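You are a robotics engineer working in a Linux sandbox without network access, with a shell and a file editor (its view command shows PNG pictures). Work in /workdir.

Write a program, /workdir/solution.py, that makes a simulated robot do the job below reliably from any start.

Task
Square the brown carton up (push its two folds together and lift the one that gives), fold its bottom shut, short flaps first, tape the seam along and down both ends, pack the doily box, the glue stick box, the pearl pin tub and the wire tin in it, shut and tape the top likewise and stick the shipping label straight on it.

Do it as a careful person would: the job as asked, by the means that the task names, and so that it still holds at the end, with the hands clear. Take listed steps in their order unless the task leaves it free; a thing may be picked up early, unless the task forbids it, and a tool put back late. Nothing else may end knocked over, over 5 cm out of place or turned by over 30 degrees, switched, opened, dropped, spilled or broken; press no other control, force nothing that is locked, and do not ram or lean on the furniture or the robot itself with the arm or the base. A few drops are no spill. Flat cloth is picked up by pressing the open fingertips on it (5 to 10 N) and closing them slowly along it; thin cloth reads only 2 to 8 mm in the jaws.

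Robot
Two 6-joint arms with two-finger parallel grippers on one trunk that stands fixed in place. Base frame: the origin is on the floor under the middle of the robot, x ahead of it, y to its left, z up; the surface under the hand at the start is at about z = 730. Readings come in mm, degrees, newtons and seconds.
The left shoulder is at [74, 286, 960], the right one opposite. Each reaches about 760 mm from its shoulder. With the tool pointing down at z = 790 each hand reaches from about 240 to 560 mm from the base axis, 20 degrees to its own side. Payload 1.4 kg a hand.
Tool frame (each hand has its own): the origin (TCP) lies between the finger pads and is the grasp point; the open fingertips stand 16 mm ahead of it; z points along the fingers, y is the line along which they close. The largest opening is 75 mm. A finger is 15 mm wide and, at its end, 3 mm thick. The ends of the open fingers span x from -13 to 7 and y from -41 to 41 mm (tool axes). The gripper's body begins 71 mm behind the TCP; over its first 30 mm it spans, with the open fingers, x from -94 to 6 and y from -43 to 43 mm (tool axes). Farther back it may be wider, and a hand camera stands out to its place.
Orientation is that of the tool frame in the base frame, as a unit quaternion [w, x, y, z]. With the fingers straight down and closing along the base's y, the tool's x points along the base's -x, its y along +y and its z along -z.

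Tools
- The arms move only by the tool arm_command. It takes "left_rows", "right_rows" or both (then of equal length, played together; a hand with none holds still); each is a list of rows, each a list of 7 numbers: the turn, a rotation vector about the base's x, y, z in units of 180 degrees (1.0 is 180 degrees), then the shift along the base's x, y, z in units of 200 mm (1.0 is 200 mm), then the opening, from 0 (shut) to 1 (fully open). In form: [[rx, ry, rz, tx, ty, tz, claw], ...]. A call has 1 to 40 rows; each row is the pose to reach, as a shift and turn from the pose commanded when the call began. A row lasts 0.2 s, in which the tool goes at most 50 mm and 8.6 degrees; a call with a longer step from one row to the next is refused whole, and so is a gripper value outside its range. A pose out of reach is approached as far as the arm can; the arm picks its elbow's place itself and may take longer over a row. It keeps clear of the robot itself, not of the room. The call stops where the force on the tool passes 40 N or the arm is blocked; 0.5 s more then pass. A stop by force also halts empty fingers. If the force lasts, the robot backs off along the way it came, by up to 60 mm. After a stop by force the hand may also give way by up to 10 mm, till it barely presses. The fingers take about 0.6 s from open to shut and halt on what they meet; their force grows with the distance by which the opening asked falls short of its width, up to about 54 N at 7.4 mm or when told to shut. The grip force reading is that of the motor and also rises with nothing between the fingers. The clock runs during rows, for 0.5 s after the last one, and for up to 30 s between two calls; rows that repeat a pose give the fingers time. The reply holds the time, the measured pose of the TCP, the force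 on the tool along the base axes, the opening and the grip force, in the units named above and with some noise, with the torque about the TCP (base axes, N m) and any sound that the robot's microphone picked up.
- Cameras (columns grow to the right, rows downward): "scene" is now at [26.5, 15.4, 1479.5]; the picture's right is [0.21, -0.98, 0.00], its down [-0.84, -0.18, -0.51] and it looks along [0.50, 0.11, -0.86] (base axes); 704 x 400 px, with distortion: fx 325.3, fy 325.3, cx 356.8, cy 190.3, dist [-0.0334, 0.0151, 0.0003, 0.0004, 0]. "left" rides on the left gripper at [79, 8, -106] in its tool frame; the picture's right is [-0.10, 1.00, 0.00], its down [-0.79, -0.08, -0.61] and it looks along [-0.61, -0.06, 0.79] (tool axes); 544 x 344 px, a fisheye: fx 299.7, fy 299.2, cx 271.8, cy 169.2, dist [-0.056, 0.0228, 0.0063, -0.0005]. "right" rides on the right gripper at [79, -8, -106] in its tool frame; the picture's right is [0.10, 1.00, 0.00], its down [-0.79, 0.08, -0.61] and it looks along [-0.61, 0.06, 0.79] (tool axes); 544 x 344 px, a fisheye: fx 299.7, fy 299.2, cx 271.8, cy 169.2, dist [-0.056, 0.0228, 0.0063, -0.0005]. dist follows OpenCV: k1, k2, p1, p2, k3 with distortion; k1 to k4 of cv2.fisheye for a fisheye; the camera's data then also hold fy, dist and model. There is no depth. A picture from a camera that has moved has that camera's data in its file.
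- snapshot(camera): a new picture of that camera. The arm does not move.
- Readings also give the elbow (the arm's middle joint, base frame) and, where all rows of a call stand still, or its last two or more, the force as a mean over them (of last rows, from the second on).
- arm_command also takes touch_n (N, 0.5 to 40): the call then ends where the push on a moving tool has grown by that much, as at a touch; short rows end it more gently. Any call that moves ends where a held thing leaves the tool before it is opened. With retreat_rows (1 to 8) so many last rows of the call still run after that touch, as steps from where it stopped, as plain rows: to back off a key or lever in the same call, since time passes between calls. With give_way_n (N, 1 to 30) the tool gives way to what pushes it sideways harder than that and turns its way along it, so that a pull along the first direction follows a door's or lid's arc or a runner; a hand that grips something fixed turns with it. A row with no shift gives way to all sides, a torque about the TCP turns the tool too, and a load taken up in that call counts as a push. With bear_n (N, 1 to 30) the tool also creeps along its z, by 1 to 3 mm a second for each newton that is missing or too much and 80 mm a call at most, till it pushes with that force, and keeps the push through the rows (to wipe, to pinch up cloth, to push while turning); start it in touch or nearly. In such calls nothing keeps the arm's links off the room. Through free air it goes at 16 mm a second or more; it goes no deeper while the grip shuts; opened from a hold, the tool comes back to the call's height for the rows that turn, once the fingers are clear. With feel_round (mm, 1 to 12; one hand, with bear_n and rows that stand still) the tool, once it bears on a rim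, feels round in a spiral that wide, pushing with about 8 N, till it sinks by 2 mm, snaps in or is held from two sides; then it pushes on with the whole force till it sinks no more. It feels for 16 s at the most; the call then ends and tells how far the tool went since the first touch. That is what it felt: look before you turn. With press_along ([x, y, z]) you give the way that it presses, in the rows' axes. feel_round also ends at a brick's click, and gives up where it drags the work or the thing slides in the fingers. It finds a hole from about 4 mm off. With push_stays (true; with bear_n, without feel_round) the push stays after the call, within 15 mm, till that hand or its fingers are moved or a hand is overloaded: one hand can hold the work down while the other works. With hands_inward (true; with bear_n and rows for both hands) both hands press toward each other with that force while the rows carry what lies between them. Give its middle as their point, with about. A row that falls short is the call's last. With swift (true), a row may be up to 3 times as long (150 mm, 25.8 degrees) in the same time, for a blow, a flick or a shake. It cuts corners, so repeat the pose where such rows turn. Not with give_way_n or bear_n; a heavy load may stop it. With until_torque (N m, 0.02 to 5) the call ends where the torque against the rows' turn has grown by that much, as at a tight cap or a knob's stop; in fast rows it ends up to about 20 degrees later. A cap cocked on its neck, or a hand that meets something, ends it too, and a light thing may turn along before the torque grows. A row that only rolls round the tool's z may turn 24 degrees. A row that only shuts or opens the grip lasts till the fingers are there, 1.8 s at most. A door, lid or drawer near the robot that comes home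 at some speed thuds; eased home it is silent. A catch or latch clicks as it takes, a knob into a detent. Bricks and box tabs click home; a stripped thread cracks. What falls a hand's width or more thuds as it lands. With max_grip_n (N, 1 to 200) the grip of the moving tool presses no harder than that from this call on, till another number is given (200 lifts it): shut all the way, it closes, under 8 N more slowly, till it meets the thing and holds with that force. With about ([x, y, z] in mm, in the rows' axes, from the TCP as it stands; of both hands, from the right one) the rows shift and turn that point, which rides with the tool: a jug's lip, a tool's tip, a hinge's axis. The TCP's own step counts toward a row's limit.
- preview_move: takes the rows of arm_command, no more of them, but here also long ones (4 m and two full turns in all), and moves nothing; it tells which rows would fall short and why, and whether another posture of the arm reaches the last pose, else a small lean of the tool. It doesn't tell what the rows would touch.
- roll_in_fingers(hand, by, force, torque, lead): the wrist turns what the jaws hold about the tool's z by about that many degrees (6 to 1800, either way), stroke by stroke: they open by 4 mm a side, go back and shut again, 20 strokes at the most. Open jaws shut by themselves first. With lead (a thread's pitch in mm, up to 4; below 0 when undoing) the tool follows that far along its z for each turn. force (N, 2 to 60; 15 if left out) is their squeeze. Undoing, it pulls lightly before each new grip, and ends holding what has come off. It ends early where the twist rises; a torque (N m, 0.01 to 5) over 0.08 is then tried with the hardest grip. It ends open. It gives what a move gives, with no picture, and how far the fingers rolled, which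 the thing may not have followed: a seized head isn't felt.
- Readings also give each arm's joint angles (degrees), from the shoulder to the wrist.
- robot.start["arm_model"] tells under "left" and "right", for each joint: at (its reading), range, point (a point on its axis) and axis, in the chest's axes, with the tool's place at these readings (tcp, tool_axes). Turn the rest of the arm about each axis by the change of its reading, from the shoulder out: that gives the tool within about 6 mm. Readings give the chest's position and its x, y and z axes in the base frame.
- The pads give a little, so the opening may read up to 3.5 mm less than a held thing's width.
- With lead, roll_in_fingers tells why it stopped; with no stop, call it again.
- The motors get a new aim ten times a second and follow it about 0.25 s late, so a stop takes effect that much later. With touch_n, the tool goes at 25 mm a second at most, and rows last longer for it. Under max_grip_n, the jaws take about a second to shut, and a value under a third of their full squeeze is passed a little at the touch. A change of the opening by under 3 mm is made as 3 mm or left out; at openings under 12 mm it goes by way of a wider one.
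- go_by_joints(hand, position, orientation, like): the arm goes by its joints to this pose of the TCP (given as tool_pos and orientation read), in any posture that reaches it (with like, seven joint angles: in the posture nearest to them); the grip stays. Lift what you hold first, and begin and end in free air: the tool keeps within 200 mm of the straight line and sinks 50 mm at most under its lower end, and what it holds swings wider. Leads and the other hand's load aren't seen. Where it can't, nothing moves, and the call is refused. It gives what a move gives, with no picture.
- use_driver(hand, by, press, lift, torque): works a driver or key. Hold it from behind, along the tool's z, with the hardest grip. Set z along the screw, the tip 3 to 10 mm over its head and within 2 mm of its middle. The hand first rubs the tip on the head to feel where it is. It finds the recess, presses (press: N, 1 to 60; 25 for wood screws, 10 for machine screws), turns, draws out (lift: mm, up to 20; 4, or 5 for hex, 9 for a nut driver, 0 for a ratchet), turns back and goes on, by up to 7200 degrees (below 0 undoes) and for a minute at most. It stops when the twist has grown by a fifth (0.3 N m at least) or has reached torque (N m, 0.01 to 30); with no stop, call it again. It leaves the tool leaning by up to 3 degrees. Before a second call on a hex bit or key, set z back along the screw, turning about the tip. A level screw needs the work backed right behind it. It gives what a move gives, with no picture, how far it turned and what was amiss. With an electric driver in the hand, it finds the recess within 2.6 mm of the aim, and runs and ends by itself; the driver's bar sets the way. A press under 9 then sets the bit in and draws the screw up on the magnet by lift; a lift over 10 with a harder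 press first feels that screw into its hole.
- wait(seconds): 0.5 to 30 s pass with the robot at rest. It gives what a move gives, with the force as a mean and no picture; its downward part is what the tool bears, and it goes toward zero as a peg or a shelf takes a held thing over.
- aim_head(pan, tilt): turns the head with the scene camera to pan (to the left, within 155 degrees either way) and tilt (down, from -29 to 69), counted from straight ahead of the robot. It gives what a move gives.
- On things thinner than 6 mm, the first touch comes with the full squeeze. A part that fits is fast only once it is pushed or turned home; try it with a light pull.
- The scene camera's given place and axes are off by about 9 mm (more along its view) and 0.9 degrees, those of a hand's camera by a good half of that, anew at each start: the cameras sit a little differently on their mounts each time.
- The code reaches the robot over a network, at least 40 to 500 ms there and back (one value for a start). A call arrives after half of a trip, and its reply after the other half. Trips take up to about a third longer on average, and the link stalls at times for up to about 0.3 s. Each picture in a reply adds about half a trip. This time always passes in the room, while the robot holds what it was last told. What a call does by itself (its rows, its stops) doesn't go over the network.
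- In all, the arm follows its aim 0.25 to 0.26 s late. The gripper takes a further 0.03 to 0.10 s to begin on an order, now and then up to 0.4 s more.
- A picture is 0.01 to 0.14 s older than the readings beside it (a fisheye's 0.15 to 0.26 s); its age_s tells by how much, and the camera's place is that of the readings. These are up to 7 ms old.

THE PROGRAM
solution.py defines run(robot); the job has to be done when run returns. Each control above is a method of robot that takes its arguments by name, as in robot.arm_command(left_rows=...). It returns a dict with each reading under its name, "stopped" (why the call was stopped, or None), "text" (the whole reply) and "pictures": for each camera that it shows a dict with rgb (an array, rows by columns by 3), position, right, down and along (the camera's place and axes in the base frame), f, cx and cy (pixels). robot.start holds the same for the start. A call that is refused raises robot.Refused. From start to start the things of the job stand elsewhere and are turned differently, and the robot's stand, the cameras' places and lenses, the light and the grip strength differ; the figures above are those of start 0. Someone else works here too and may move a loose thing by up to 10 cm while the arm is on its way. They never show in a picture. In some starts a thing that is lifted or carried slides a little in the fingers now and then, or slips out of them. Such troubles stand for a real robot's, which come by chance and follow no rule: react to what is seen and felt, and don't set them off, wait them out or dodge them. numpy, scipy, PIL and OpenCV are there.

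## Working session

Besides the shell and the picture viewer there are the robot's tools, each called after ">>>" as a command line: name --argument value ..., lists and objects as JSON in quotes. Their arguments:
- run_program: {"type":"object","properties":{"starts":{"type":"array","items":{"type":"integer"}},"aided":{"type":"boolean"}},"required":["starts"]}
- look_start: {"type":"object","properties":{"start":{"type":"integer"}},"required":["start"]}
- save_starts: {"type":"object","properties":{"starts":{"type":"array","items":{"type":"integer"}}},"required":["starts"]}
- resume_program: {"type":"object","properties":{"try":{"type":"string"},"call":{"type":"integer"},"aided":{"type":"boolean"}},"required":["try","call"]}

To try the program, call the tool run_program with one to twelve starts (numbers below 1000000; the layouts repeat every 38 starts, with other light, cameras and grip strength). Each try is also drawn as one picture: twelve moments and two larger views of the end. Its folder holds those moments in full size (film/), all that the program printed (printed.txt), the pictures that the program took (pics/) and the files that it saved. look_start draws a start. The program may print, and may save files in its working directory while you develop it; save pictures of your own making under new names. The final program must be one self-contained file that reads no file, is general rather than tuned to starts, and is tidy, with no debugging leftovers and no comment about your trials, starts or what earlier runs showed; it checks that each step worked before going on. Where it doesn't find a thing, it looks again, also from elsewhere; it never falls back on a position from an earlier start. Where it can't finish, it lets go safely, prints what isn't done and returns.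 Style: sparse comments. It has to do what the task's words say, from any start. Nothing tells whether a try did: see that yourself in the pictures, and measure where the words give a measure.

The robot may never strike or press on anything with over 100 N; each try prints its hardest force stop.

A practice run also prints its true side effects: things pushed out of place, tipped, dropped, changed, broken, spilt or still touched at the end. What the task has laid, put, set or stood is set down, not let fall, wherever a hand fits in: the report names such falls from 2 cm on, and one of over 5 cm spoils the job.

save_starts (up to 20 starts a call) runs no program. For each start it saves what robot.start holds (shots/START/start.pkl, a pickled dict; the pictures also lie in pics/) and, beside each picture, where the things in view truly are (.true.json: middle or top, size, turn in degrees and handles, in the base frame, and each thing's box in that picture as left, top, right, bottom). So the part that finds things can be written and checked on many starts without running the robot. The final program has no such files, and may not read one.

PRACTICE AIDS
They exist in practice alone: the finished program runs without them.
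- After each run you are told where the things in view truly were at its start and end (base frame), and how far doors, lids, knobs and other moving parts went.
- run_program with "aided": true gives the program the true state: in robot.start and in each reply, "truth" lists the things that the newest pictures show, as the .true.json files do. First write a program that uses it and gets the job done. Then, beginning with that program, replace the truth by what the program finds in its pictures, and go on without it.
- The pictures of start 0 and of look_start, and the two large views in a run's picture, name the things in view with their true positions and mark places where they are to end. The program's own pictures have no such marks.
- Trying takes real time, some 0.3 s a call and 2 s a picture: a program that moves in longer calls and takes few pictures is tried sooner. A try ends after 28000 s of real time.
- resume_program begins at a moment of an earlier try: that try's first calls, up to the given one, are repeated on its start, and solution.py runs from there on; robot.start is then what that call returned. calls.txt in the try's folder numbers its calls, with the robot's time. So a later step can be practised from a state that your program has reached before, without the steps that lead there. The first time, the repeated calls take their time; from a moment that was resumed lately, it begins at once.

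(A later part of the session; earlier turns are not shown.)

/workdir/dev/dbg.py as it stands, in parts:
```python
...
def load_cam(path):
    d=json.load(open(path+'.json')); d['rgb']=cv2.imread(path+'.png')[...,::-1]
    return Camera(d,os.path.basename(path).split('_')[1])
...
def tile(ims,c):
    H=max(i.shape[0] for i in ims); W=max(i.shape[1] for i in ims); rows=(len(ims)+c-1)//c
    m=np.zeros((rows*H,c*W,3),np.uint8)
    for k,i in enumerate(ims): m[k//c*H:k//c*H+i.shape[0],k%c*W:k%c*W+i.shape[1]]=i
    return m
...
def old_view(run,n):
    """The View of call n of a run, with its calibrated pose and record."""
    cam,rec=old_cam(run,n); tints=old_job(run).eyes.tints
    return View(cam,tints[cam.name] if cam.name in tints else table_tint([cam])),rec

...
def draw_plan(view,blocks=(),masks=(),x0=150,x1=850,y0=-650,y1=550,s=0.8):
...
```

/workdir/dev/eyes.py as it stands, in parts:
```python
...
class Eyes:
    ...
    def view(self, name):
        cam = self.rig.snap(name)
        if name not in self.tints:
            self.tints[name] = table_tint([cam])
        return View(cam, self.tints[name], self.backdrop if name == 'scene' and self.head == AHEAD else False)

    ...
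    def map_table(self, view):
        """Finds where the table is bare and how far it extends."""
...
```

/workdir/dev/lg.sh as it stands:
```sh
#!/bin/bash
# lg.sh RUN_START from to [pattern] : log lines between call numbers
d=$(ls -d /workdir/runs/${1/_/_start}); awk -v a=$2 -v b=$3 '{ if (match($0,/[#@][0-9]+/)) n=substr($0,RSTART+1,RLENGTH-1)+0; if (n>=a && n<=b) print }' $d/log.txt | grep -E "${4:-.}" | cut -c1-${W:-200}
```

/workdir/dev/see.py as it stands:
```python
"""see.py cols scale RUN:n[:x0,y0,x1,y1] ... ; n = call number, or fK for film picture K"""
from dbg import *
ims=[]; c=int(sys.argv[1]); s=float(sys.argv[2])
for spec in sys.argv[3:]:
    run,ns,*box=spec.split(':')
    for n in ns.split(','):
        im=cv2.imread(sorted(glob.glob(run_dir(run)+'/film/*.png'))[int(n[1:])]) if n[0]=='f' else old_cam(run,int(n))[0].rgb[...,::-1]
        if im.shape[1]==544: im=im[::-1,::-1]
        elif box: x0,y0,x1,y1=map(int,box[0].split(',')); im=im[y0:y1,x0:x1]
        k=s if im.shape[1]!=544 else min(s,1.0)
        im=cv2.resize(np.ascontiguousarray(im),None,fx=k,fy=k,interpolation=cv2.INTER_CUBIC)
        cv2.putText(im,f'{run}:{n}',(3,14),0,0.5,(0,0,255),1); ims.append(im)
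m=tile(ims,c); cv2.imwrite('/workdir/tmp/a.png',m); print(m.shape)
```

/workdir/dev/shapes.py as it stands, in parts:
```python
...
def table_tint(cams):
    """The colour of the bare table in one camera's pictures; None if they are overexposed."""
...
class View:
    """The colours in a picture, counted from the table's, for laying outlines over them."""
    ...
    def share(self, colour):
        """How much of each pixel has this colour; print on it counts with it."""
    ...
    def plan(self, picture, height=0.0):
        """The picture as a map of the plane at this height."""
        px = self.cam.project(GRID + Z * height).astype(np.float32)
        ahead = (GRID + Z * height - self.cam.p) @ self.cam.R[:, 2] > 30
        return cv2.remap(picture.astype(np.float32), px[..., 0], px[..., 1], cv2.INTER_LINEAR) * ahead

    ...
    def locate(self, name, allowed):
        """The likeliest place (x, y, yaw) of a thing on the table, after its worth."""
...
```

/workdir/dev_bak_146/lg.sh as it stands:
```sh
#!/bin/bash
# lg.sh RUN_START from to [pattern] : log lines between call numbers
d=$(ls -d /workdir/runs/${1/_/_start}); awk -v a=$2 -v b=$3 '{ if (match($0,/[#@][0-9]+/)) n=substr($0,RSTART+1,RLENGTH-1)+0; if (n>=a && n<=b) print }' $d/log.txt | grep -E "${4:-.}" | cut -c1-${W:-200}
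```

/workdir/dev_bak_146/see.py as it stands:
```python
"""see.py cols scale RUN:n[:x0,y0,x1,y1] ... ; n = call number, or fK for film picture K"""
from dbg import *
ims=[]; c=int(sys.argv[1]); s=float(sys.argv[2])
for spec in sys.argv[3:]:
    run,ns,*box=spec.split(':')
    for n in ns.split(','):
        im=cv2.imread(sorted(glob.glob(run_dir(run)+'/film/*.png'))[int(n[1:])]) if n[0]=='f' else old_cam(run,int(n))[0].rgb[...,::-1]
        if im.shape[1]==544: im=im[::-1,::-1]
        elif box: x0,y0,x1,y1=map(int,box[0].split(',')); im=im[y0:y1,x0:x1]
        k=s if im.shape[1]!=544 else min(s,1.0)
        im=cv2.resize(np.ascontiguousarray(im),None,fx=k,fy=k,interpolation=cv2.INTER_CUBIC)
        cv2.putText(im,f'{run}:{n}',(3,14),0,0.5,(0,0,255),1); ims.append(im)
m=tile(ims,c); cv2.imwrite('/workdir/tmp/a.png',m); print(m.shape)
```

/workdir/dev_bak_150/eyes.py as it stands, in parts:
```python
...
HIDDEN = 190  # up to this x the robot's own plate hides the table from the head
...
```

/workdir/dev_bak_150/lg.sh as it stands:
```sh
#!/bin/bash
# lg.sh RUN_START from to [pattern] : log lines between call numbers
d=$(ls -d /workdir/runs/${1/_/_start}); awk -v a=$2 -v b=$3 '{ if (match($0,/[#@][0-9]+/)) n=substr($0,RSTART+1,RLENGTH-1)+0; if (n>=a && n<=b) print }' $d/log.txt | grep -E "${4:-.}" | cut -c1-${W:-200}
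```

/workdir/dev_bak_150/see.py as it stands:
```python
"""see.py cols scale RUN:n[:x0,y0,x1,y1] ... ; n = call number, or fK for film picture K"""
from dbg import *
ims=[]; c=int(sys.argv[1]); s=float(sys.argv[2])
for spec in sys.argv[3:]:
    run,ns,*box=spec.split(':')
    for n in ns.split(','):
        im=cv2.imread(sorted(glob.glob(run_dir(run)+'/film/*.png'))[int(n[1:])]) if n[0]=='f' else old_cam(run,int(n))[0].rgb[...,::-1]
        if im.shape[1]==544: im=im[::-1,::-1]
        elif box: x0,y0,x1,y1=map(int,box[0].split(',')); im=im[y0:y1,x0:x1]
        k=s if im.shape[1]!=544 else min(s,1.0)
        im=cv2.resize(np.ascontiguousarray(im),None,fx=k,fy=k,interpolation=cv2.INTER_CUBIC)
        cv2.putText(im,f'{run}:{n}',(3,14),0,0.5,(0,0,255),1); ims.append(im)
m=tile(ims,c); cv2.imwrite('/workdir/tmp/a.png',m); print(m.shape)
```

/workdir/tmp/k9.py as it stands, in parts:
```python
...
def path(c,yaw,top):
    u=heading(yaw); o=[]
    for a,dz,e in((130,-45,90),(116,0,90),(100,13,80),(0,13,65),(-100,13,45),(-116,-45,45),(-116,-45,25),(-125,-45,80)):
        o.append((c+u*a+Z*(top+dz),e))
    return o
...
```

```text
truly, at the start (base frame, mm): brown carton middle [342.0, -72.0, 732.0], turned -60.0 degrees; doily box middle [477.0, 101.0, 746.0], turned -173.0 degrees; brown carton inside top [308.0, -92.0, 803.0], turned -60.0 degrees; glue stick box middle [312.0, 208.0, 741.0], turned 116.0 degrees; pearl pin tub middle [567.0, -272.0, 747.0], turned -71.0 degrees; wire tin middle [630.0, -340.0, 743.0], turned -62.0 degrees; shipping label middle [488.0, 291.0, 805.0], turned -117.0 degrees; doily ruffle middle [214.0, 504.0, 769.0], turned 31.0 degrees; ribbon bow middle [320.0, 524.0, 762.0], turned 101.0 degrees; doily ruffle middle [132.0, 488.0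, 769.0], turned -16.0 degrees; doily ruffle middle [280.0, 604.0, 769.0], turned -63.0 degrees; doily ruffle middle [198.0, 588.0, 769.0], turned -110.0 degrees; pick board middle [206.0, 546.0, 743.0], turned -79.0 degrees; doily ruffle middle [115.0, 572.0, 769.0], turned -157.0 degrees; teal tape gun middle [444.0, -456.0, 759.0], turned 17.0 degrees; label feeder middle [511.0, 280.0, 767.0], turned -117.0 degrees
truly, at the end (base frame, mm): shipping label middle [399.0, -63.0, 826.0], turned -144.0 degrees; doily ruffle middle [214.0, 504.0, 769.0], turned 31.0 degrees; ribbon bow middle [320.0, 524.0, 762.0], turned 101.0 degrees; doily ruffle middle [132.0, 488.0, 769.0], turned -16.0 degrees; doily ruffle middle [280.0, 604.0, 769.0], turned -63.0 degrees; doily ruffle middle [198.0, 588.0, 769.0], turned -110.0 degrees; pick board middle [206.0, 546.0, 743.0], turned -79.0 degrees; teal tape gun middle [440.0, -455.0, 759.0], turned 16.0 degrees; label feeder middle [511.0, 280.0, 767.0], turned -117.0 degrees; brown carton back wall middle [361.0, -101.0, 777.0], turned to 92.7 degrees (shut 90.0, open 0.0); brown carton back top flap middle [389.0, -79.0, 823.0], turned to 90.1 degrees (shut 90.0, open 0.0); brown carton right top flap middle [455.0, -108.0, 819.0], turned to 90.2 degrees (shut 90.0, open 0.0); brown carton right wall middle [478.0, -135.0, 777.0], turned to 87.3 degrees (shut 90.0, open 0.0); brown carton left wall middle [353.0, 26.0, 777.0], turned to 87.3 degrees (shut 90.0, open 0.0)
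truly, parts that move: brown carton back bottom flap turns from 90 (shut) to 0 (open) degrees: 0 at the start, -1.3 to 90.3 on the way, 90 at the end; brown carton left top flap turns from 90 (shut) to 0 (open) degrees: 0 at the start, -5.5 to 96.6 on the way, 89.8 at the end; brown carton left wall turns from 90 (shut) to 0 (open) degrees: 2 at the start, 2 to 135 on the way, 87.3 at the end; brown carton front top flap turns from 90 (shut) to 0 (open) degrees: 0 at the start, -2.3 to 90.4 on the way, 90.1 at the end; brown carton left bottom flap turns from 90 (shut) to 0 (open) degrees: 0 at the start, -5.1 to 96.7 on the way, 89.7 at the end; brown carton front bottom flap turns from 90 (shut) to 0 (open) degrees: 0 at the start, 0 to 90.4 on the way, 90 at the end; brown carton back top flap turns from 90 (shut) to 0 (open) degrees: 0 at the start, -1.2 to 90.4 on the way, 90.1 at the end; brown carton back wall turns from 90 (shut) to 0 (open) degrees: 178 at the start, 45 to 178 on the way, 92.7 at the end
!! #168 Upset the glue stick box has moved confirm:136<take:62
  #195 take_gun:95<park:168  R [ 403.3 -493.4  836.8] F[ 0.4 -0.3 -3. ] o0.0  stopped in row 5 (right hand): the held thing left the tool; the commanded pose is now the measured one 
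!! #195 Upset stopped in row 5 (right hand): the held thing left the tool; the commanded pose is now the measured one take_gun:95<park:168
@277 taped [1.0, 1.0, 1.0] 0.3s
@493 taped [1.0, 1.0, 1.0] 0.3s
  ~ label -3.8140792846679688 0.9770891043397969
== done call 545 t975 c[470, -8, 777] y-52 t90 bbf=90 btf=90 fbf=90 ftf=90 lbf=90 ltf=90 lw=87 rbf=90 rtf=90 | doily -18,-2,23 y9 t0 | glue -13,53,18 y9 t0 | pearl 4,6,56 y26 t0 | wire -51,-3,52 y-78 t0 | shipping -4,-18,96 y88 t0

start 7017: the program ran to its end; ended at 1139 s after 535 calls; force stops 0; side effects: none; picture: runs/152_start7017/film.png
truly, at the start (base frame, mm): brown carton middle [410.0, -97.0, 732.0], turned -79.0 degrees; doily box middle [505.0, 123.0, 746.0], turned 43.0 degrees; brown carton inside top [371.0, -105.0, 803.0], turned -79.0 degrees; glue stick box middle [398.0, 264.0, 741.0], turned -5.0 degrees; pearl pin tub middle [648.0, -321.0, 747.0], turned -146.0 degrees; wire tin middle [765.0, -383.0, 743.0], turned 48.0 degrees; shipping label middle [585.0, 237.0, 805.0], turned -90.0 degrees; doily ruffle middle [238.0, 452.0, 769.0], turned -16.0 degrees; doily ruffle middle [320.0, 468.0, 769.0], turned 31.0 degrees; doily ruffle middle [221.0, 537.0, 769.0], turned -157.0 degrees; doily ruffle middle [304.0, 553.0, 769.0], turned -110.0 degrees; ribbon bow middle [426.0, 489.0, 762.0], turned 101.0 degrees; pick board middle [312.0, 510.0, 743.0], turned -79.0 degrees; doily ruffle middle [386.0, 569.0, 769.0], turned -63.0 degrees; teal tape gun middle [542.0, -521.0, 759.0], turned 21.0 degrees; brown carton right bottom flap middle [366.0, -279.0, 734.0], turned to -0.0 degrees (shut 90.0, open 0.0)
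truly, at the end (base frame, mm): brown carton middle [477.0, -11.0, 777.0], turned -53.0 degrees; brown carton inside top [420.0, -55.0, 738.0], turned -53.0 degrees; glue stick box middle [446.0, -19.0, 748.0], turned -50.0 degrees; shipping label middle [404.0, -65.0, 826.0], turned -143.0 degrees; doily ruffle middle [238.0, 452.0, 769.0], turned -16.0 degrees; doily ruffle middle [320.0, 468.0, 769.0], turned 31.0 degrees; doily ruffle middle [221.0, 537.0, 769.0], turned -157.0 degrees; doily ruffle middle [304.0, 553.0, 769.0], turned -110.0 degrees; ribbon bow middle [426.0, 489.0, 762.0], turned 101.0 degrees; pick board middle [312.0, 510.0, 743.0], turned -79.0 degrees; doily ruffle middle [386.0, 569.0, 769.0], turned -63.0 degrees; teal tape gun middle [541.0, -522.0, 759.0], turned 20.0 degrees; brown carton back wall middle [367.0, -103.0, 777.0], turned to 92.7 degrees (shut 90.0, open 0.0); brown carton back top flap middle [395.0, -82.0, 823.0], turned to 90.1 degrees (shut 90.0, open 0.0); brown carton right top flap middle [461.0, -111.0, 818.0], turned to 91.3 degrees (shut 90.0, open 0.0); brown carton right wall middle [484.0, -138.0, 777.0], turned to 87.3 degrees (shut 90.0, open 0.0)
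truly, parts that move: brown carton right bottom flap turns from 90 (shut) to 0 (open) degrees: -0 at the start, -0 to 161 on the way, 89.7 at the end; brown carton back bottom flap turns from 90 (shut) to 0 (open) degrees: 0 at the start, -1.4 to 90.3 on the way, 90 at the end; brown carton left wall turns from 90 (shut) to 0 (open) degrees: 2 at the start, 2 to 135 on the way, 87.3 at the end; brown carton left top flap turns from 90 (shut) to 0 (open) degrees: 0 at the start, -5.3 to 96.1 on the way, 89.8 at the end; brown carton left bottom flap turns from 90 (shut) to 0 (open) degrees: 0 at the start, -5.1 to 96.6 on the way, 89.7 at the end; brown carton front top flap turns from 90 (shut) to 0 (open) degrees: 0 at the start, -1.7 to 90.4 on the way, 90.2 at the end; brown carton front bottom flap turns from 90 (shut) to 0 (open) degrees: 0 at the start, 0 to 90.5 on the way, 90 at the end; brown carton back wall turns from 90 (shut) to 0 (open) degrees: 178 at the start, 45 to 178 on the way, 92.7 at the end
@268 taped [1.0, 1.0, 1.0] 0.3s
@481 taped [1.0, 1.0, 1.0] 0.3s
  ~ label -1.0230331420898438 1.0076754385964912
== done call 535 t1138 c[477, -11, 777] y-53 t90 bbf=90 btf=90 fbf=90 ftf=90 lbf=90 ltf=90 lw=87 rbf=90 rtf=91 | doily -17,-4,23 y9 t0 | glue -16,42,18 y3 t0 | pearl 1,1,56 y-46 t0 | wire -52,-7,52 y34 t0 | shipping -4,-19,96 y-90 t0

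start 7018: the program ran to its end; ended at 1066 s after 521 calls; force stops 0; side effects: none; picture: runs/152_start7018/film.png
truly, at the start (base frame, mm): brown carton middle [389.0, 5.0, 732.0], turned -64.0 degrees; doily box middle [395.0, 240.0, 746.0], turned -17.0 degrees; brown carton inside top [353.0, -13.0, 803.0], turned -64.0 degrees; glue stick box middle [474.0, 403.0, 741.0], turned -164.0 degrees; pearl pin tub middle [652.0, -204.0, 747.0], turned 102.0 degrees; shipping label middle [593.0, 317.0, 805.0], turned -88.0 degrees; brown carton left bottom flap middle [306.0, -2.0, 738.0], turned to 0.0 degrees (shut 90.0, open 0.0); brown carton front bottom flap middle [316.0, -31.0, 732.0], turned to 0.0 degrees (shut 90.0, open 0.0); brown carton left wall middle [375.0, 32.0, 738.0], turned to 2.0 degrees (shut 90.0, open 0.0); brown carton back bottom flap middle [377.0, -157.0, 741.0], turned to 0.0 degrees (shut 90.0, open 0.0); brown carton left top flap middle [445.0, 66.0, 738.0], turned to 0.0 degrees (shut 90.0, open 0.0); brown carton back wall middle [450.0, -121.0, 741.0], turned to 178.0 degrees (shut 90.0, open 0.0); brown carton front top flap middle [462.0, 40.0, 732.0], turned to 0.0 degrees (shut 90.0, open 0.0); brown carton back top flap middle [523.0, -85.0, 741.0], turned to 0.0 degrees (shut 90.0, open 0.0); label feeder middle [619.0, 318.0, 767.0], turned -88.0 degrees
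truly, at the end (base frame, mm): brown carton middle [477.0, -6.0, 777.0], turned -51.0 degrees; glue stick box middle [440.0, -13.0, 748.0], turned 130.0 degrees; shipping label middle [404.0, -63.0, 826.0], turned -141.0 degrees; doily ruffle middle [285.0, 574.0, 769.0], turned 31.0 degrees; doily ruffle middle [202.0, 558.0, 769.0], turned -16.0 degrees; ribbon bow middle [390.0, 595.0, 762.0], turned 101.0 degrees; doily ruffle middle [268.0, 659.0, 769.0], turned -110.0 degrees; doily ruffle middle [186.0, 643.0, 769.0], turned -157.0 degrees; pick board middle [277.0, 617.0, 743.0], turned -79.0 degrees; doily ruffle middle [351.0, 675.0, 769.0], turned -63.0 degrees; teal tape gun middle [520.0, -414.0, 759.0], turned 23.0 degrees; brown carton back wall middle [369.0, -101.0, 777.0], turned to 92.7 degrees (shut 90.0, open 0.0); brown carton back top flap middle [397.0, -79.0, 823.0], turned to 90.1 degrees (shut 90.0, open 0.0); brown carton right top flap middle [464.0, -106.0, 819.0], turned to 90.9 degrees (shut 90.0, open 0.0); label feeder middle [619.0, 318.0, 767.0], turned -89.0 degrees; brown carton right wall middle [487.0, -132.0, 777.0], turned to 87.3 degrees (shut 90.0, open 0.0)
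truly, parts that move: brown carton left bottom flap turns from 90 (shut) to 0 (open) degrees: 0 at the start, -4.6 to 98.3 on the way, 89.7 at the end; brown carton front bottom flap turns from 90 (shut) to 0 (open) degrees: 0 at the start, 0 to 90.4 on the way, 90 at the end; brown carton left wall turns from 90 (shut) to 0 (open) degrees: 2 at the start, 2 to 135 on the way, 87.3 at the end; brown carton back bottom flap turns from 90 (shut) to 0 (open) degrees: 0 at the start, -1.6 to 90.3 on the way, 90 at the end; brown carton left top flap turns from 90 (shut) to 0 (open) degrees: 0 at the start, -5 to 97.9 on the way, 89.8 at the end; brown carton back wall turns from 90 (shut) to 0 (open) degrees: 178 at the start, 45 to 178 on the way, 92.7 at the end; brown carton front top flap turns from 90 (shut) to 0 (open) degrees: 0 at the start, -1.3 to 90.4 on the way, 90.2 at the end; brown carton back top flap turns from 90 (shut) to 0 (open) degrees: 0 at the start, -1.3 to 90.4 on the way, 90.1 at the end
@256 taped [1.0, 1.0, 1.0] 0.3s
  #295 stow:209<pack:241 {'max_grip_n': 200} L [378.4  10.8 767. ] F[-1.3  1.5  1.8] o48.4   {'the left forearm leant on something, up to 5 N': ''}
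@469 taped [1.0, 1.0, 1.0] 0.3s
  ~ label -1.3803558349609375 0.9986726685133888
== done call 521 t1065 c[477, -6, 777] y-51 t90 bbf=90 btf=90 fbf=90 ftf=90 lbf=90 ltf=90 lw=87 rbf=90 rtf=91 | doily -22,-10,23 y7 t0 | glue -21,39,18 y1 t0 | pearl -6,-3,56 y37 t0 | wire -56,-6,52 y75 t0 | shipping -5,-21,96 y-90 t0

start 7019: the program ran to its end; ended at 959 s after 545 calls; force stops 0; side effects: none; picture: runs/152_start7019/film.png
truly, at the start (base frame, mm): brown carton middle [370.0, -140.0, 732.0], turned -46.0 degrees; doily box middle [255.0, 150.0, 746.0], turned 28.0 degrees; brown carton inside top [342.0, -167.0, 803.0], turned -46.0 degrees; glue stick box middle [290.0, 306.0, 741.0], turned -171.0 degrees; pearl pin tub middle [640.0, -212.0, 747.0], turned -69.0 degrees; wire tin middle [660.0, -338.0, 743.0], turned -41.0 degrees; shipping label middle [576.0, 304.0, 805.0], turned -101.0 degrees; brown carton left bottom flap middle [293.0, -172.0, 738.0], turned to 0.0 degrees (shut 90.0, open 0.0); brown carton front bottom flap middle [312.0, -196.0, 732.0], turned to 0.0 degrees (shut 90.0, open 0.0); brown carton left wall middle [349.0, -118.0, 738.0], turned to 2.0 degrees (shut 90.0, open 0.0); brown carton back bottom flap middle [409.0, -297.0, 741.0], turned to 0.0 degrees (shut 90.0, open 0.0); brown carton back wall middle [467.0, -240.0, 741.0], turned to 178.0 degrees (shut 90.0, open 0.0); brown carton left top flap middle [404.0, -64.0, 738.0], turned to 0.0 degrees (shut 90.0, open 0.0); brown carton front top flap middle [428.0, -83.0, 732.0], turned to 0.0 degrees (shut 90.0, open 0.0); brown carton back top flap middle [526.0, -183.0, 741.0], turned to 0.0 degrees (shut 90.0, open 0.0); teal tape gun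 middle [471.0, -450.0, 759.0], turned 21.0 degrees
truly, at the end (base frame, mm): brown carton middle [478.0, -14.0, 777.0], turned -53.0 degrees; shipping label middle [409.0, -68.0, 826.0], turned -143.0 degrees; doily ruffle middle [249.0, 539.0, 769.0], turned 31.0 degrees; doily ruffle middle [167.0, 523.0, 769.0], turned -16.0 degrees; ribbon bow middle [355.0, 559.0, 762.0], turned 101.0 degrees; doily ruffle middle [233.0, 623.0, 769.0], turned -110.0 degrees; pick board middle [241.0, 581.0, 743.0], turned -79.0 degrees; doily ruffle middle [316.0, 639.0, 769.0], turned -63.0 degrees; teal tape gun middle [464.0, -450.0, 759.0], turned 21.0 degrees; doily ruffle middle [151.0, 607.0, 769.0], turned -157.0 degrees; label feeder middle [602.0, 299.0, 767.0], turned -101.0 degrees; brown carton back wall middle [367.0, -106.0, 777.0], turned to 92.7 degrees (shut 90.0, open 0.0); brown carton back top flap middle [395.0, -84.0, 823.0], turned to 90.1 degrees (shut 90.0, open 0.0); brown carton right top flap middle [461.0, -114.0, 817.0], turned to 92.7 degrees (shut 90.0, open 0.0); brown carton right wall middle [484.0, -141.0, 777.0], turned to 87.3 degrees (shut 90.0, open 0.0)
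truly, parts that move: brown carton left bottom flap turns from 90 (shut) to 0 (open) degrees: 0 at the start, -5.1 to 96.8 on the way, 89.7 at the end; brown carton front bottom flap turns from 90 (shut) to 0 (open) degrees: 0 at the start, -0.1 to 90.5 on the way, 90 at the end; brown carton left wall turns from 90 (shut) to 0 (open) degrees: 2 at the start, 2 to 135 on the way, 87.3 at the end; brown carton back bottom flap turns from 90 (shut) to 0 (open) degrees: 0 at the start, -1.4 to 90.3 on the way, 90 at the end; brown carton back wall turns from 90 (shut) to 0 (open) degrees: 178 at the start, 45 to 178 on the way, 92.7 at the end; brown carton left top flap turns from 90 (shut) to 0 (open) degrees: 0 at the start, -5.5 to 95.7 on the way, 89.8 at the end; brown carton front top flap turns from 90 (shut) to 0 (open) degrees: 0 at the start, -4.6 to 90.4 on the way, 90.2 at the end; brown carton back top flap turns from 90 (shut) to 0 (open) degrees: 0 at the start, -0.6 to 90.4 on the way, 90.1 at the end
@268 taped [1.0, 1.0, 1.0] 0.3s
  #408 crease_right:258<shut:272 {'max_grip_n': 200} R [ 507.4 -123.8  797.3] F[-1.3 -0.9  2.1] o16.4  stopped in row 5 (right hand): the held thing left the tool; the commanded pose is now the measured one 
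@495 taped [1.0, 1.0, 1.0] 0.3s
  ~ label -1.3169097900390625 1.011253462603878
== done call 545 t959 c[478, -14, 777] y-53 t90 bbf=90 btf=90 fbf=90 ftf=90 lbf=90 ltf=90 lw=87 rbf=90 rtf=93 | doily -17,-4,23 y9 t0 | glue -16,53,18 y9 t0 | pearl 2,4,56 y37 t0 | wire -53,-5,52 y-58 t0 | shipping -2,-16,96 y-90 t0

start 7020: the program ran to its end; ended at 1236 s after 674 calls; force stops 0; side effects: none; picture: runs/152_start7020/film.png
truly, at the start (base frame, mm): brown carton middle [342.0, -32.0, 732.0], turned -81.0 degrees; doily box middle [269.0, 211.0, 746.0], turned 115.0 degrees; brown carton inside top [303.0, -38.0, 803.0], turned -81.0 degrees; glue stick box middle [493.0, 204.0, 741.0], turned -40.0 degrees; pearl pin tub middle [698.0, -347.0, 747.0], turned -142.0 degrees; wire tin middle [560.0, -187.0, 743.0], turned 27.0 degrees; shipping label middle [562.0, 346.0, 805.0], turned -103.0 degrees; doily ruffle middle [214.0, 574.0, 769.0], turned 31.0 degrees; ribbon bow middle [320.0, 595.0, 762.0], turned 101.0 degrees; doily ruffle middle [132.0, 558.0, 769.0], turned -16.0 degrees; doily ruffle middle [198.0, 659.0, 769.0], turned -110.0 degrees; doily ruffle middle [280.0, 675.0, 769.0], turned -63.0 degrees; pick board middle [206.0, 617.0, 743.0], turned -79.0 degrees; doily ruffle middle [115.0, 643.0, 769.0], turned -157.0 degrees; teal tape gun middle [449.0, -402.0, 759.0], turned 19.0 degrees; brown carton right bottom flap middle [293.0, -212.0, 734.0], turned to -0.0 degrees (shut 90.0, open 0.0)
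truly, at the end (base frame, mm): brown carton middle [477.0, -9.0, 777.0], turned -51.0 degrees; shipping label middle [404.0, -65.0, 826.0], turned -141.0 degrees; doily ruffle middle [214.0, 574.0, 769.0], turned 31.0 degrees; ribbon bow middle [320.0, 595.0, 762.0], turned 101.0 degrees; doily ruffle middle [132.0, 558.0, 769.0], turned -16.0 degrees; teal tape gun middle [450.0, -401.0, 759.0], turned 19.0 degrees; doily ruffle middle [198.0, 659.0, 769.0], turned -110.0 degrees; pick board middle [206.0, 617.0, 743.0], turned -79.0 degrees; doily ruffle middle [280.0, 675.0, 769.0], turned -63.0 degrees; label feeder middle [588.0, 340.0, 767.0], turned -103.0 degrees; brown carton back wall middle [368.0, -104.0, 777.0], turned to 92.7 degrees (shut 90.0, open 0.0); brown carton back top flap middle [396.0, -81.0, 823.0], turned to 90.1 degrees (shut 90.0, open 0.0); brown carton right top flap middle [463.0, -109.0, 819.0], turned to 89.9 degrees (shut 90.0, open 0.0); brown carton right wall middle [486.0, -136.0, 777.0], turned to 87.3 degrees (shut 90.0, open 0.0)
truly, parts that move: brown carton right bottom flap turns from 90 (shut) to 0 (open) degrees: -0 at the start, -0 to 158.4 on the way, 89.7 at the end; brown carton left wall turns from 90 (shut) to 0 (open) degrees: 2 at the start, 2 to 135 on the way, 87.3 at the end; brown carton left top flap turns from 90 (shut) to 0 (open) degrees: 0 at the start, -5.3 to 97.7 on the way, 89.9 at the end; brown carton left bottom flap turns from 90 (shut) to 0 (open) degrees: 0 at the start, -5.2 to 98.1 on the way, 89.7 at the end; brown carton front top flap turns from 90 (shut) to 0 (open) degrees: 0 at the start, -1.4 to 90.4 on the way, 90.2 at the end; brown carton front bottom flap turns from 90 (shut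) to 0 (open) degrees: 0 at the start, -0.2 to 90.4 on the way, 90 at the end; brown carton back wall turns from 90 (shut) to 0 (open) degrees: 178 at the start, 45 to 178 on the way, 92.7 at the end; brown carton back top flap turns from 90 (shut) to 0 (open) degrees: 0 at the start, -1.8 to 90.4 on the way, 90.1 at the end
@277 taped [1.0, 1.0, 1.0] 0.3s
  #367 HEARD thud stow:201<pack:241
  #367 stow:201<pack:241  R [ 478.2 -126.5  954.3] F[0.5 1.1 0.6] o20.5  stopped in row 12 (right hand): the held thing left the tool; the commanded pose is now the measured one 
!! #367 Upset stopped in row 12 (right hand): the held thing left the tool; the commanded pose is now the measured one stow:201<pack:241
@594 taped [1.0, 1.0, 1.0] 0.3s
  ~ label 0.0 0.9875346260387812
  #637 take_gun:95<return_gun:252  R [ 470.6 -470.1  833.7] F[ 0.2 -0.4 -1. ] o0.0  stopped in row 5 (right hand): the held thing left the tool; the commanded pose is now the measured one 
!! #637 Upset stopped in row 5 (right hand): the held thing left the tool; the commanded pose is now the measured one take_gun:95<return_gun:252
== done call 674 t1236 c[477, -9, 777] y-51 t90 bbf=90 btf=90 fbf=90 ftf=90 lbf=90 ltf=90 lw=87 rbf=90 rtf=90 | doily -21,-9,23 y7 t0 | glue -8,48,18 y7 t0 | pearl 1,-3,56 y-42 t0 | wire -55,-8,52 y78 t0 | shipping -6,-20,96 y-90 t0

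start 7021: the program ran to its end; ended at 777 s after 587 calls; force stops 0; side effects: none; picture: runs/152_start7021/film.png
truly, at the start (base frame, mm): brown carton middle [281.0, 27.0, 732.0], turned -70.0 degrees; doily box middle [400.0, 227.0, 746.0], turned 68.0 degrees; brown carton inside top [244.0, 14.0, 803.0], turned -70.0 degrees; glue stick box middle [227.0, 381.0, 741.0], turned 26.0 degrees; pearl pin tub middle [546.0, -166.0, 747.0], turned -32.0 degrees; wire tin middle [660.0, -282.0, 743.0], turned -63.0 degrees; shipping label middle [500.0, 349.0, 805.0], turned -70.0 degrees; teal tape gun middle [406.0, -374.0, 759.0], turned 28.0 degrees; brown carton left top flap middle [344.0, 82.0, 738.0], turned to 0.0 degrees (shut 90.0, open 0.0); brown carton left wall middle [271.0, 55.0, 738.0], turned to 2.0 degrees (shut 90.0, open 0.0); brown carton front top flap middle [358.0, 55.0, 732.0], turned to 0.0 degrees (shut 90.0, open 0.0); label feeder middle [524.0, 358.0, 767.0], turned -70.0 degrees; brown carton left bottom flap middle [198.0, 29.0, 738.0], turned to 0.0 degrees (shut 90.0, open 0.0); brown carton front bottom flap middle [205.0, -1.0, 732.0], turned to 0.0 degrees (shut 90.0, open 0.0); brown carton back top flap middle [405.0, -77.0, 741.0], turned to 0.0 degrees (shut 90.0, open 0.0); brown carton right bottom flap middle [266.0, -159.0, 734.0], turned to -0.0 degrees (shut 90.0, open 0.0)
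truly, at the end (base frame, mm): brown carton middle [362.0, -112.0, 846.0], turned -46.0 degrees; doily box middle [303.0, 300.0, 746.0], turned -150.0 degrees; brown carton inside top [414.0, -62.0, 886.0], turned -46.0 degrees; glue stick box middle [321.0, 411.0, 741.0], turned 24.0 degrees; pearl pin tub middle [546.0, -166.0, 747.0], turned -32.0 degrees; wire tin middle [660.0, -282.0, 743.0], turned -63.0 degrees; shipping label middle [500.0, 349.0, 805.0], turned -70.0 degrees; teal tape gun middle [345.0, -375.0, 759.0], turned 101.0 degrees; doily ruffle middle [179.0, 610.0, 769.0], turned 31.0 degrees; ribbon bow middle [284.0, 630.0, 762.0], turned 101.0 degrees; doily ruffle middle [96.0, 594.0, 769.0], turned -16.0 degrees; label feeder middle [524.0, 358.0, 767.0], turned -70.0 degrees; pick board middle [171.0, 652.0, 743.0], turned -79.0 degrees; doily ruffle middle [245.0, 710.0, 769.0], turned -63.0 degrees; doily ruffle middle [162.0, 694.0, 769.0], turned -110.0 degrees; brown carton front bottom flap middle [383.0, -92.0, 914.0], turned to 52.6 degrees (shut 90.0, open 0.0)
truly, parts that move: brown carton left top flap turns from 90 (shut) to 0 (open) degrees: 0 at the start, 0 to 0 on the way, 0 at the end; brown carton left wall turns from 90 (shut) to 0 (open) degrees: 2 at the start, 2 to 135 on the way, 87.2 at the end; brown carton front top flap turns from 90 (shut) to 0 (open) degrees: 0 at the start, 0 to 2.3 on the way, 1.6 at the end; brown carton left bottom flap turns from 90 (shut) to 0 (open) degrees: 0 at the start, -4.9 to 97.7 on the way, 88.7 at the end; brown carton front bottom flap turns from 90 (shut) to 0 (open) degrees: 0 at the start, -0.4 to 90.4 on the way, 52.6 at the end; brown carton back top flap turns from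 90 (shut) to 0 (open) degrees: 0 at the start, 0 to 2.2 on the way, 0.9 at the end; brown carton right bottom flap turns from 90 (shut) to 0 (open) degrees: -0 at the start, -0 to 158.1 on the way, 89.1 at the end; brown carton back bottom flap turns from 90 (shut) to 0 (open) degrees: 0 at the start, -1.2 to 90.3 on the way, 50 at the end
!! #65 Upset the carton has moved calibrate:156<get_ready:105
!! #267 Upset the pearl pin tub has moved confirm:136<take:62
!! #303 Upset the pearl pin tub isn't in the fingers pick:81<take:64
!! #339 Upset the pearl pin tub isn't in the fingers pick:81<take:64
!! #375 Upset the pearl pin tub isn't in the fingers pick:81<take:64
!! #408 Upset the pearl pin tub has moved confirm:136<take:62
!! #444 Upset the pearl pin tub isn't in the fingers pick:81<take:64
!! #477 Upset the pearl pin tub has moved confirm:136<take:62
!! #513 Upset the pearl pin tub isn't in the fingers pick:81<take:64
!! #546 Upset the pearl pin tub has moved confirm:136<take:62
!! #582 Upset the pearl pin tub isn't in the fingers pick:81<take:64
!! #587 Stuck the pearl pin tub isn't in the fingers attempt:19
STUCK in 4 getting the tape gun ready c[362, -112, 846] y-46 t90 bbf=50 fbf=53 ftf=2 lbf=89 lw=87 rbf=89
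```

```bash
cd /workdir/dev; W=170 ./lg.sh 152_7033 60 99 '^@' | head -24; W=170 ./lg.sh 152_7021 190 305 '^@|^!!|^==' | grep -v "^ *\[" | head -50; python3 see.py 2 1.0 152_7033:66,69
```

```text
@65 locate flat carton worth 0.97 [ 444.3   96.9 -123.2] err [23.3  4.9] 0.8 0.1s
@65 solve 0.89 [-23.3  -3.4  -0.7   4.2   6.1  -5.   -0.9  -0.2   0.3   1.1   1.7  -4.   -0.   -0.2  -0.1  -1.2   0.8   1.7  -0.4  -0.1   0.   -0.6  -0.1   0.2  -1.1  -1.
@66 locate flat carton worth 0.96 [ 422.5   96.  -123.1] err [1.5 4. ] 0.9 0.1s
@66 locate tape gun worth 0.84 [ 215.  -300.7  -23.1] err [-0.   0.3] 0.9 0.4s
@66 locate shipping label worth 0.95 [ 783.   206.9 -134.5] err [2.  2.9] 0.5 0.4s
@66 locate doily box worth 0.53 [640.1  88.9 128. ] err [-1.9  2.9] -1.0 0.1s
@66 locate glue stick box worth 0.32 [659.   93.3 -50.5] err [ -64.  -282.7] -81.5 0.1s
@67 locate glue stick box worth 0.32 [659.5  93.4 -49.6] err [ -63.5 -282.6] -80.6 0.1s
@69 locate glue stick box worth 0.32 [657.4  92.5 -49. ] err [ -65.6 -283.5] -80.0 0.1s
@71 locate glue stick box worth 0.30 [658.7  93.7 -47.9] err [ -64.3 -282.3] -78.9 0.1s
@74 locate glue stick box worth 0.00 [0. 0. 0.] err [-723. -376.] -31.0 0.0s
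@77 locate glue stick box worth 0.00 [0. 0. 0.] err [-723. -376.] -31.0 0.0s
@80 locate glue stick box worth 0.00 [0. 0. 0.] err [-723. -376.] -31.0 0.0s
@83 locate glue stick box worth 0.00 [0. 0. 0.] err [-723. -376.] -31.0 0.0s
@88 locate glue stick box worth 0.00 [0. 0. 0.] err [-723. -376.] -31.0 0.0s
@91 locate glue stick box worth 0.00 [0. 0. 0.] err [-723. -376.] -31.0 0.0s
@94 locate glue stick box worth 0.00 [0. 0. 0.] err [-723. -376.] -31.0 0.0s
@97 locate glue stick box worth 0.00 [0. 0. 0.] err [-723. -376.] -31.0 0.0s
@190 carton [411.9 -54.9] -44.9 skew 76.1 [0.  2.  0.5 1.2] agree 0.90 err [2.3 5.2] 1.1 -0.8 | c[348, -97, 846] y-46 t90 lw=77 0.2s
@192 expect [-0.4  0.2  0. ] c[348, -97, 846] y-46 t90 lw=77
@226 carton [417.7 -59.4] -44.0 skew 85.3 [90.  90.  54.  57.5] agree 0.79 err [1.7 5.3] 2.0 -1.9 | c[362, -112, 846] y-46 t90 bbf=50 fbf=53 ftf=2 lbf=89 lw=87 rbf=89 0.2
== 4 getting the tape gun ready call 226 t322 | c[362, -112, 846] y-46 t90 bbf=50 fbf=53 ftf=2 lbf=89 lw=87 rbf=89
@227 locate tape gun worth 0.87 [ 409.2 -368.9   28.6] err [3.2 5.1] 0.6 0.4s
@227 parking ((array([ 433. , -377.2,  730. ]), 64), (array([-60., -17.,   1.]), array([[-0.8,  0. ,  0.6],
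@228 locate doily box worth 0.97 [299.1 304.1  30.7] err [-3.9  4.1] 0.7 0.1s
@228 locate glue stick box worth 0.77 [219.6 382.9  26.2] err [-7.4  1.9] 0.2 0.1s
@228 locate pearl pin tub worth 0.00 [0. 0. 0.] err [-546.  166.] 0.0 0.0s
@229 locate pearl pin tub worth 0.00 [0. 0. 0.] err [-546.  166.] 0.0 0.0s
@231 locate pearl pin tub worth 0.00 [0. 0. 0.] err [-546.  166.] 0.0 0.0s
@233 locate pearl pin tub worth 0.00 [0. 0. 0.] err [-546.  166.] 0.0 0.0s
@236 locate pearl pin tub worth 0.63 [ 377.2 -412.4    0. ] err [-168.8 -246.4] 0.0 0.0s
@238 locate wire tin worth 0.85 [ 663.2 -275.1    0. ] err [3.2 6.9] 0.0 0.0s
@240 locate glue stick box worth 0.76 [219.5 382.8  26.2] err [-7.5  1.8] 0.2 0.1s
@243 confirm glue stick box  err [-6.5  2.5] 0.2
@247 spot (array([316., 416., 730.]), 24.33091887903021, 25) 0.2s
@254 locate pearl pin tub worth 0.00 [0. 0. 0.] err [-546.  166.] 0.0 0.0s
@255 locate pearl pin tub worth 0.00 [0. 0. 0.] err [-546.  166.] 0.0 0.0s
@257 locate pearl pin tub worth 0.00 [0. 0. 0.] err [-546.  166.] 0.0 0.0s
@259 locate pearl pin tub worth 0.00 [0. 0. 0.] err [-546.  166.] 0.0 0.0s
@262 locate pearl pin tub worth 0.65 [ 378.5 -411.4    0. ] err [-167.5 -245.4] 0.0 0.0s
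!! #267 Upset the pearl pin tub has moved confirm:136<take:62
@267 confirm pearl pin tub the pearl pin tub has moved err [-167.5 -245.4] 0.0
@274 locate tape gun worth 0.87 [ 408.1 -368.6   28.4] err [2.1 5.4] 0.4 0.3s
@274 parking ((array([ 453. , -377.2,  730. ]), 64), (array([-60., -17.,   1.]), array([[-0.8,  0. ,  0.6],
@275 locate doily box worth 0.97 [298.8 303.9  30.1] err [-4.2  3.9] 0.1 0.1s
@275 locate glue stick box worth 0.88 [315.6 415.6  25.1] err [-5.4  4.6] 1.1 0.1s
@275 locate pearl pin tub worth 0.00 [0. 0. 0.] err [-546.  166.] 0.0 0.0s
@276 locate pearl pin tub worth 0.00 [0. 0. 0.] err [-546.  166.] 0.0 0.0s
@278 locate pearl pin tub worth 0.34 [ 357.4 -418.1    0. ] err [-188.6 -252.1] 0.0 0.0s
@280 locate pearl pin tub worth 0.00 [0. 0. 0.] err [-546.  166.] 0.0 0.0s
@283 locate pearl pin tub worth 0.63 [ 377.5 -411.5    0. ] err [-168.5 -245.5] 0.0 0.0s
@285 locate wire tin worth 0.85 [ 663.7 -275.2    0. ] err [3.7 6.8] 0.0 0.0s
@287 locate pearl pin tub worth 0.00 [0. 0. 0.] err [-546.  166.] 0.0 0.0s
@288 locate pearl pin tub worth 0.00 [0. 0. 0.] err [-546.  166.] 0.0 0.0s
@290 locate pearl pin tub worth 0.34 [ 351.6 -421.4    0. ] err [-194.4 -255.4] 0.0 0.0s
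@292 locate pearl pin tub worth 0.00 [0. 0. 0.] err [-546.  166.] 0.0 0.0s
@295 locate pearl pin tub worth 0.64 [ 377.9 -411.8    0. ] err [-168.1 -245.8] 0.0 0.0s
@300 confirm pearl pin tub  err [-168.1 -245.8] 0.0
!! #303 Upset the pearl pin tub isn't in the fingers pick:81<take:64
(400, 1408, 3)
```

View /workdir/tmp/a.png

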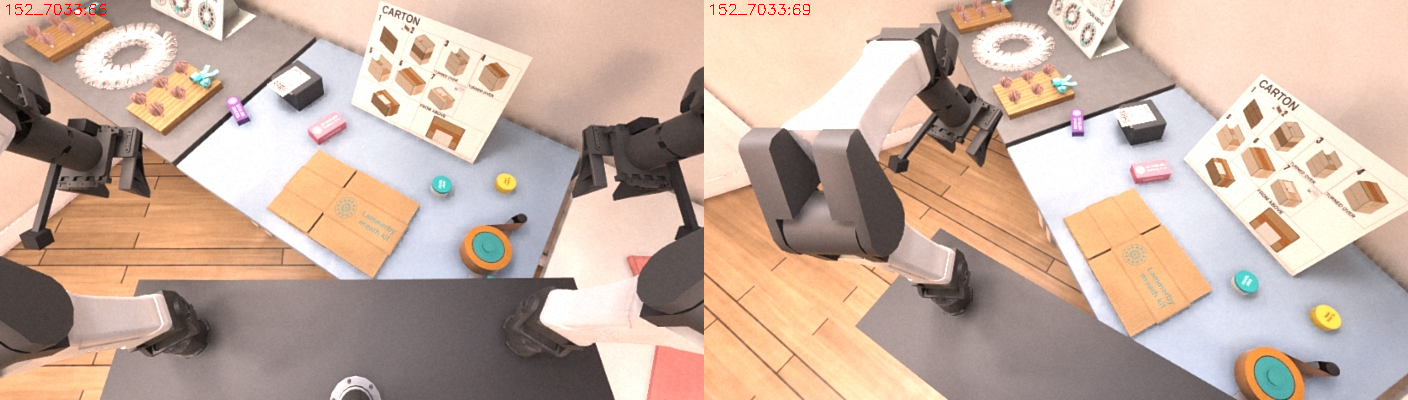

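```bash
cd /workdir/dev; cat mask.py; cat > /workdir/tmp/t1.py <<'E'
import sys; sys.path.insert(0,'/workdir/dev')
from dbg import *
v,rec=old_view('152_7033',66)
print(table_tint([v.cam]), v.level)
e=Eyes(None); e.map_table(v)
a=draw_plan(v,masks=[(e.bare,(0,255,0)),(e.extent,(255,0,0))],x1=950,y1=620,s=0.55)
rgb=v.cam.rgb.copy(); rgb[v.table]=(0,0,255); rgb[v.share('purple')>0.5]=(0,255,0); rgb[v.share('pink')>0.5]=(255,0,0)
v2,_=old_view('152_7021',228); v3,_=old_view('152_7021',236)
out=np.zeros((850,1408,3),np.uint8); out[:400,:704]=rgb; out[:a.shape[0],704:704+a.shape[1]]=a[:,:704]
out[450:850,:704]=v2.cam.rgb; out[450:794,704:704+544]=v3.cam.rgb
cv2.imwrite('/workdir/tmp/a.png',out[...,::-1])
for x,y in ((220,150),(260,120),(280,150),(350,130),(500,220),(325,125),(330,135),(237,110)): print((x,y),v.cam.rgb[y-1:y+2,x-1:x+2].mean((0,1)),v.tint[y-1:y+2,x-1:x+2].mean((0,1))*100)
print(v.locate(GLUE,lambda at:True))
E
python3 /workdir/tmp/t1.py
```

```text
"""mask.py colour RUN:n ... : picture beside the colour's share"""
from dbg import *
ims=[]
for spec in sys.argv[2:]:
    run,n=spec.split(':'); view,rec=old_view(run,int(n)); a=view.cam.rgb[...,::-1]
    m=np.stack([view.table*120,view.share(sys.argv[1])*255,view.dark*120],-1).astype(np.uint8)
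    ims+=[np.ascontiguousarray(x[:344,90:634] if view.cam.name=='scene' else x[::-1,::-1]) for x in (a,m)]
    cv2.putText(ims[-2],spec,(3,14),0,0.5,(0,0,255),1)
cv2.imwrite('/workdir/tmp/a.png',tile(ims,2))
[-0.   0.1] 229.3333282470703
(220, 150) [254.4 254.6 254.1] [ 0.8 -6.1]
(260, 120) [251.6 250.6 253.9] [ 1.2 -4.6]
(280, 150) [251.9 251.7 254.2] [ 0.9 -5. ]
(350, 130) [216.2 214.1 226.3] [ 1.7 -0.5]
(500, 220) [178.3 182.9 199.4] [-1.6  2.5]
(325, 125) [247.8 228.9 231.9] [ 8.6 -4.7]
(330, 135) [189.  120.8 129.8] [44.3  1.1]
(237, 110) [238.7 190.9 236.3] [23.2 15.5]
(np.float64(0.9439008778205934), array([726.5, 381.9,  31.6]))
```

View /workdir/tmp/a.png

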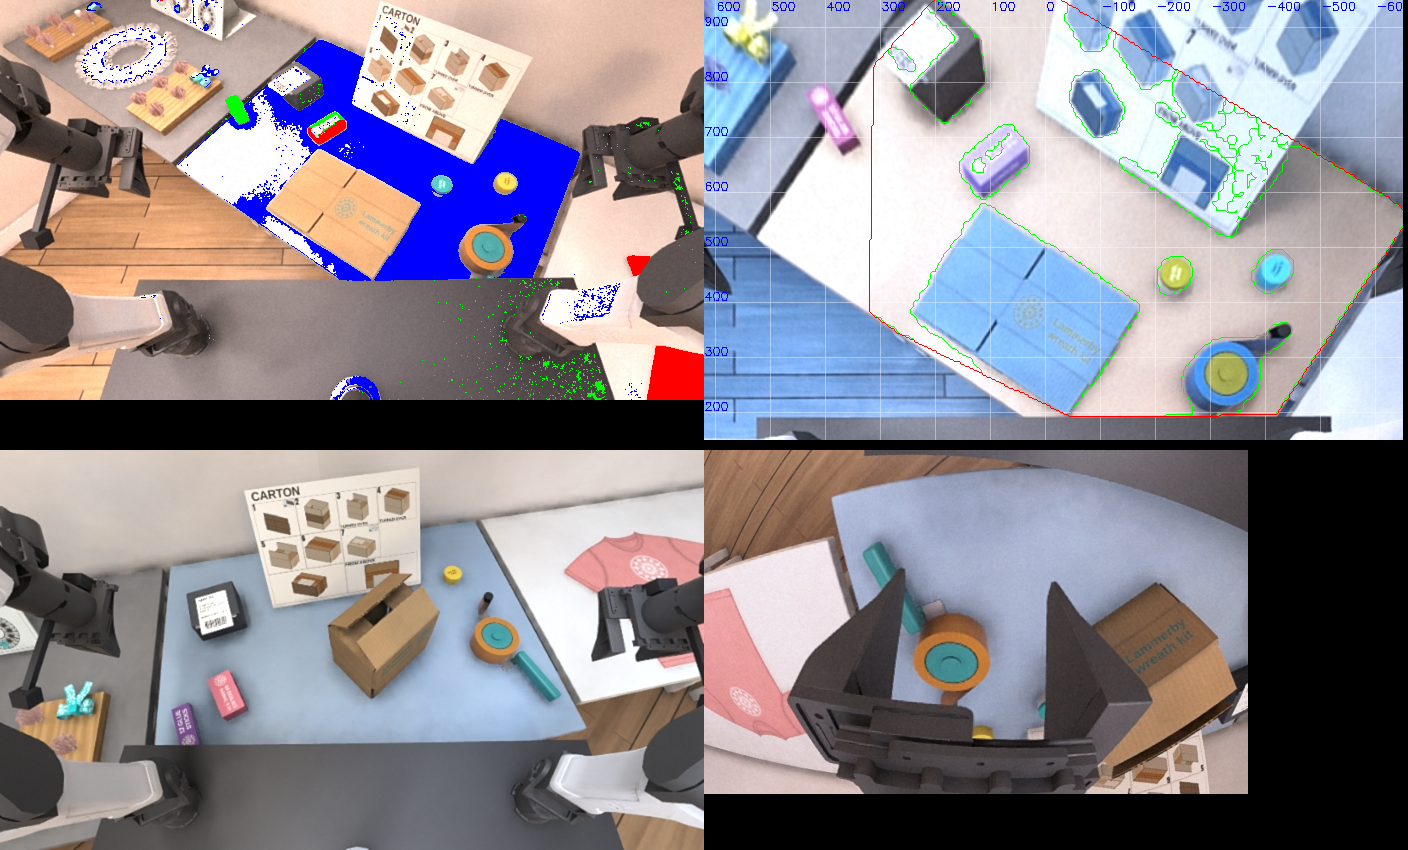

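```bash
cd /workdir/dev; cat > /workdir/tmp/t2.py <<'E'
import sys; sys.path.insert(0,'/workdir/dev')
from dbg import *
def extent(view,grow):
    ahead=GRID[...,0]>HIDDEN
    bare=(view.plan(view.table|(view.light>=245)&grow)>0.5)&ahead
    bare=cv2.morphologyEx(bare.astype(np.uint8),cv2.MORPH_OPEN,np.ones((3,3)))
    _,patch=cv2.connectedComponents(bare)
    middle=np.bincount(patch[(np.abs(GRID[...,:2]-(450,-50))<(170,350)).all(2)&(bare>0)])
    b=np.isin(patch,np.flatnonzero(middle>150))
    return cv2.fillConvexPoly(np.zeros_like(bare),cv2.convexHull(cv2.findNonZero(b.astype(np.uint8))),1)>0
files=sorted(glob.glob('/workdir/shots/*/pics/000_scene.png'))+sorted(glob.glob('/workdir/runs/1[2-5][0-9]_*/pics/000_scene.png'))
print(len(files)); ims=[]; seen=set()
for f in files:
    s=re.search(r'(\d+)/pics',f)[1]
    if s in seen: continue
    seen.add(s)
    cam=load_cam(f[:-4]); t=table_tint([cam]); v=View(cam,t)
    a,b=extent(v,False),extent(v,True)
    near=GRID[...,0]<800
    d=((b&~a)&near).sum()*16/100
    if d>15 or t is None:
        print(s,t is None,round(d),end=' | ')
        im=draw_plan(v,masks=[(a,(0,0,255)),(b,(0,160,0))],x1=950,y0=-720,y1=640,s=0.26); cv2.putText(im,s,(3,14),0,0.5,(0,0,255),1); ims.append(im)
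cv2.imwrite('/workdir/tmp/a.png',tile(ims[:24],4))
E
time python3 /workdir/tmp/t2.py
```

```text
281
1036 True 16 | 1091 False 16 | 2023 False 138 | 2065 True 12 | 4037 False 21 | 4052 False 191 | 4062 True 1 | 7011 False 123 | 7019 False 26 | 7033 False 186 | 
real	0m19.380s
user	0m18.541s
sys	0m0.743s
```

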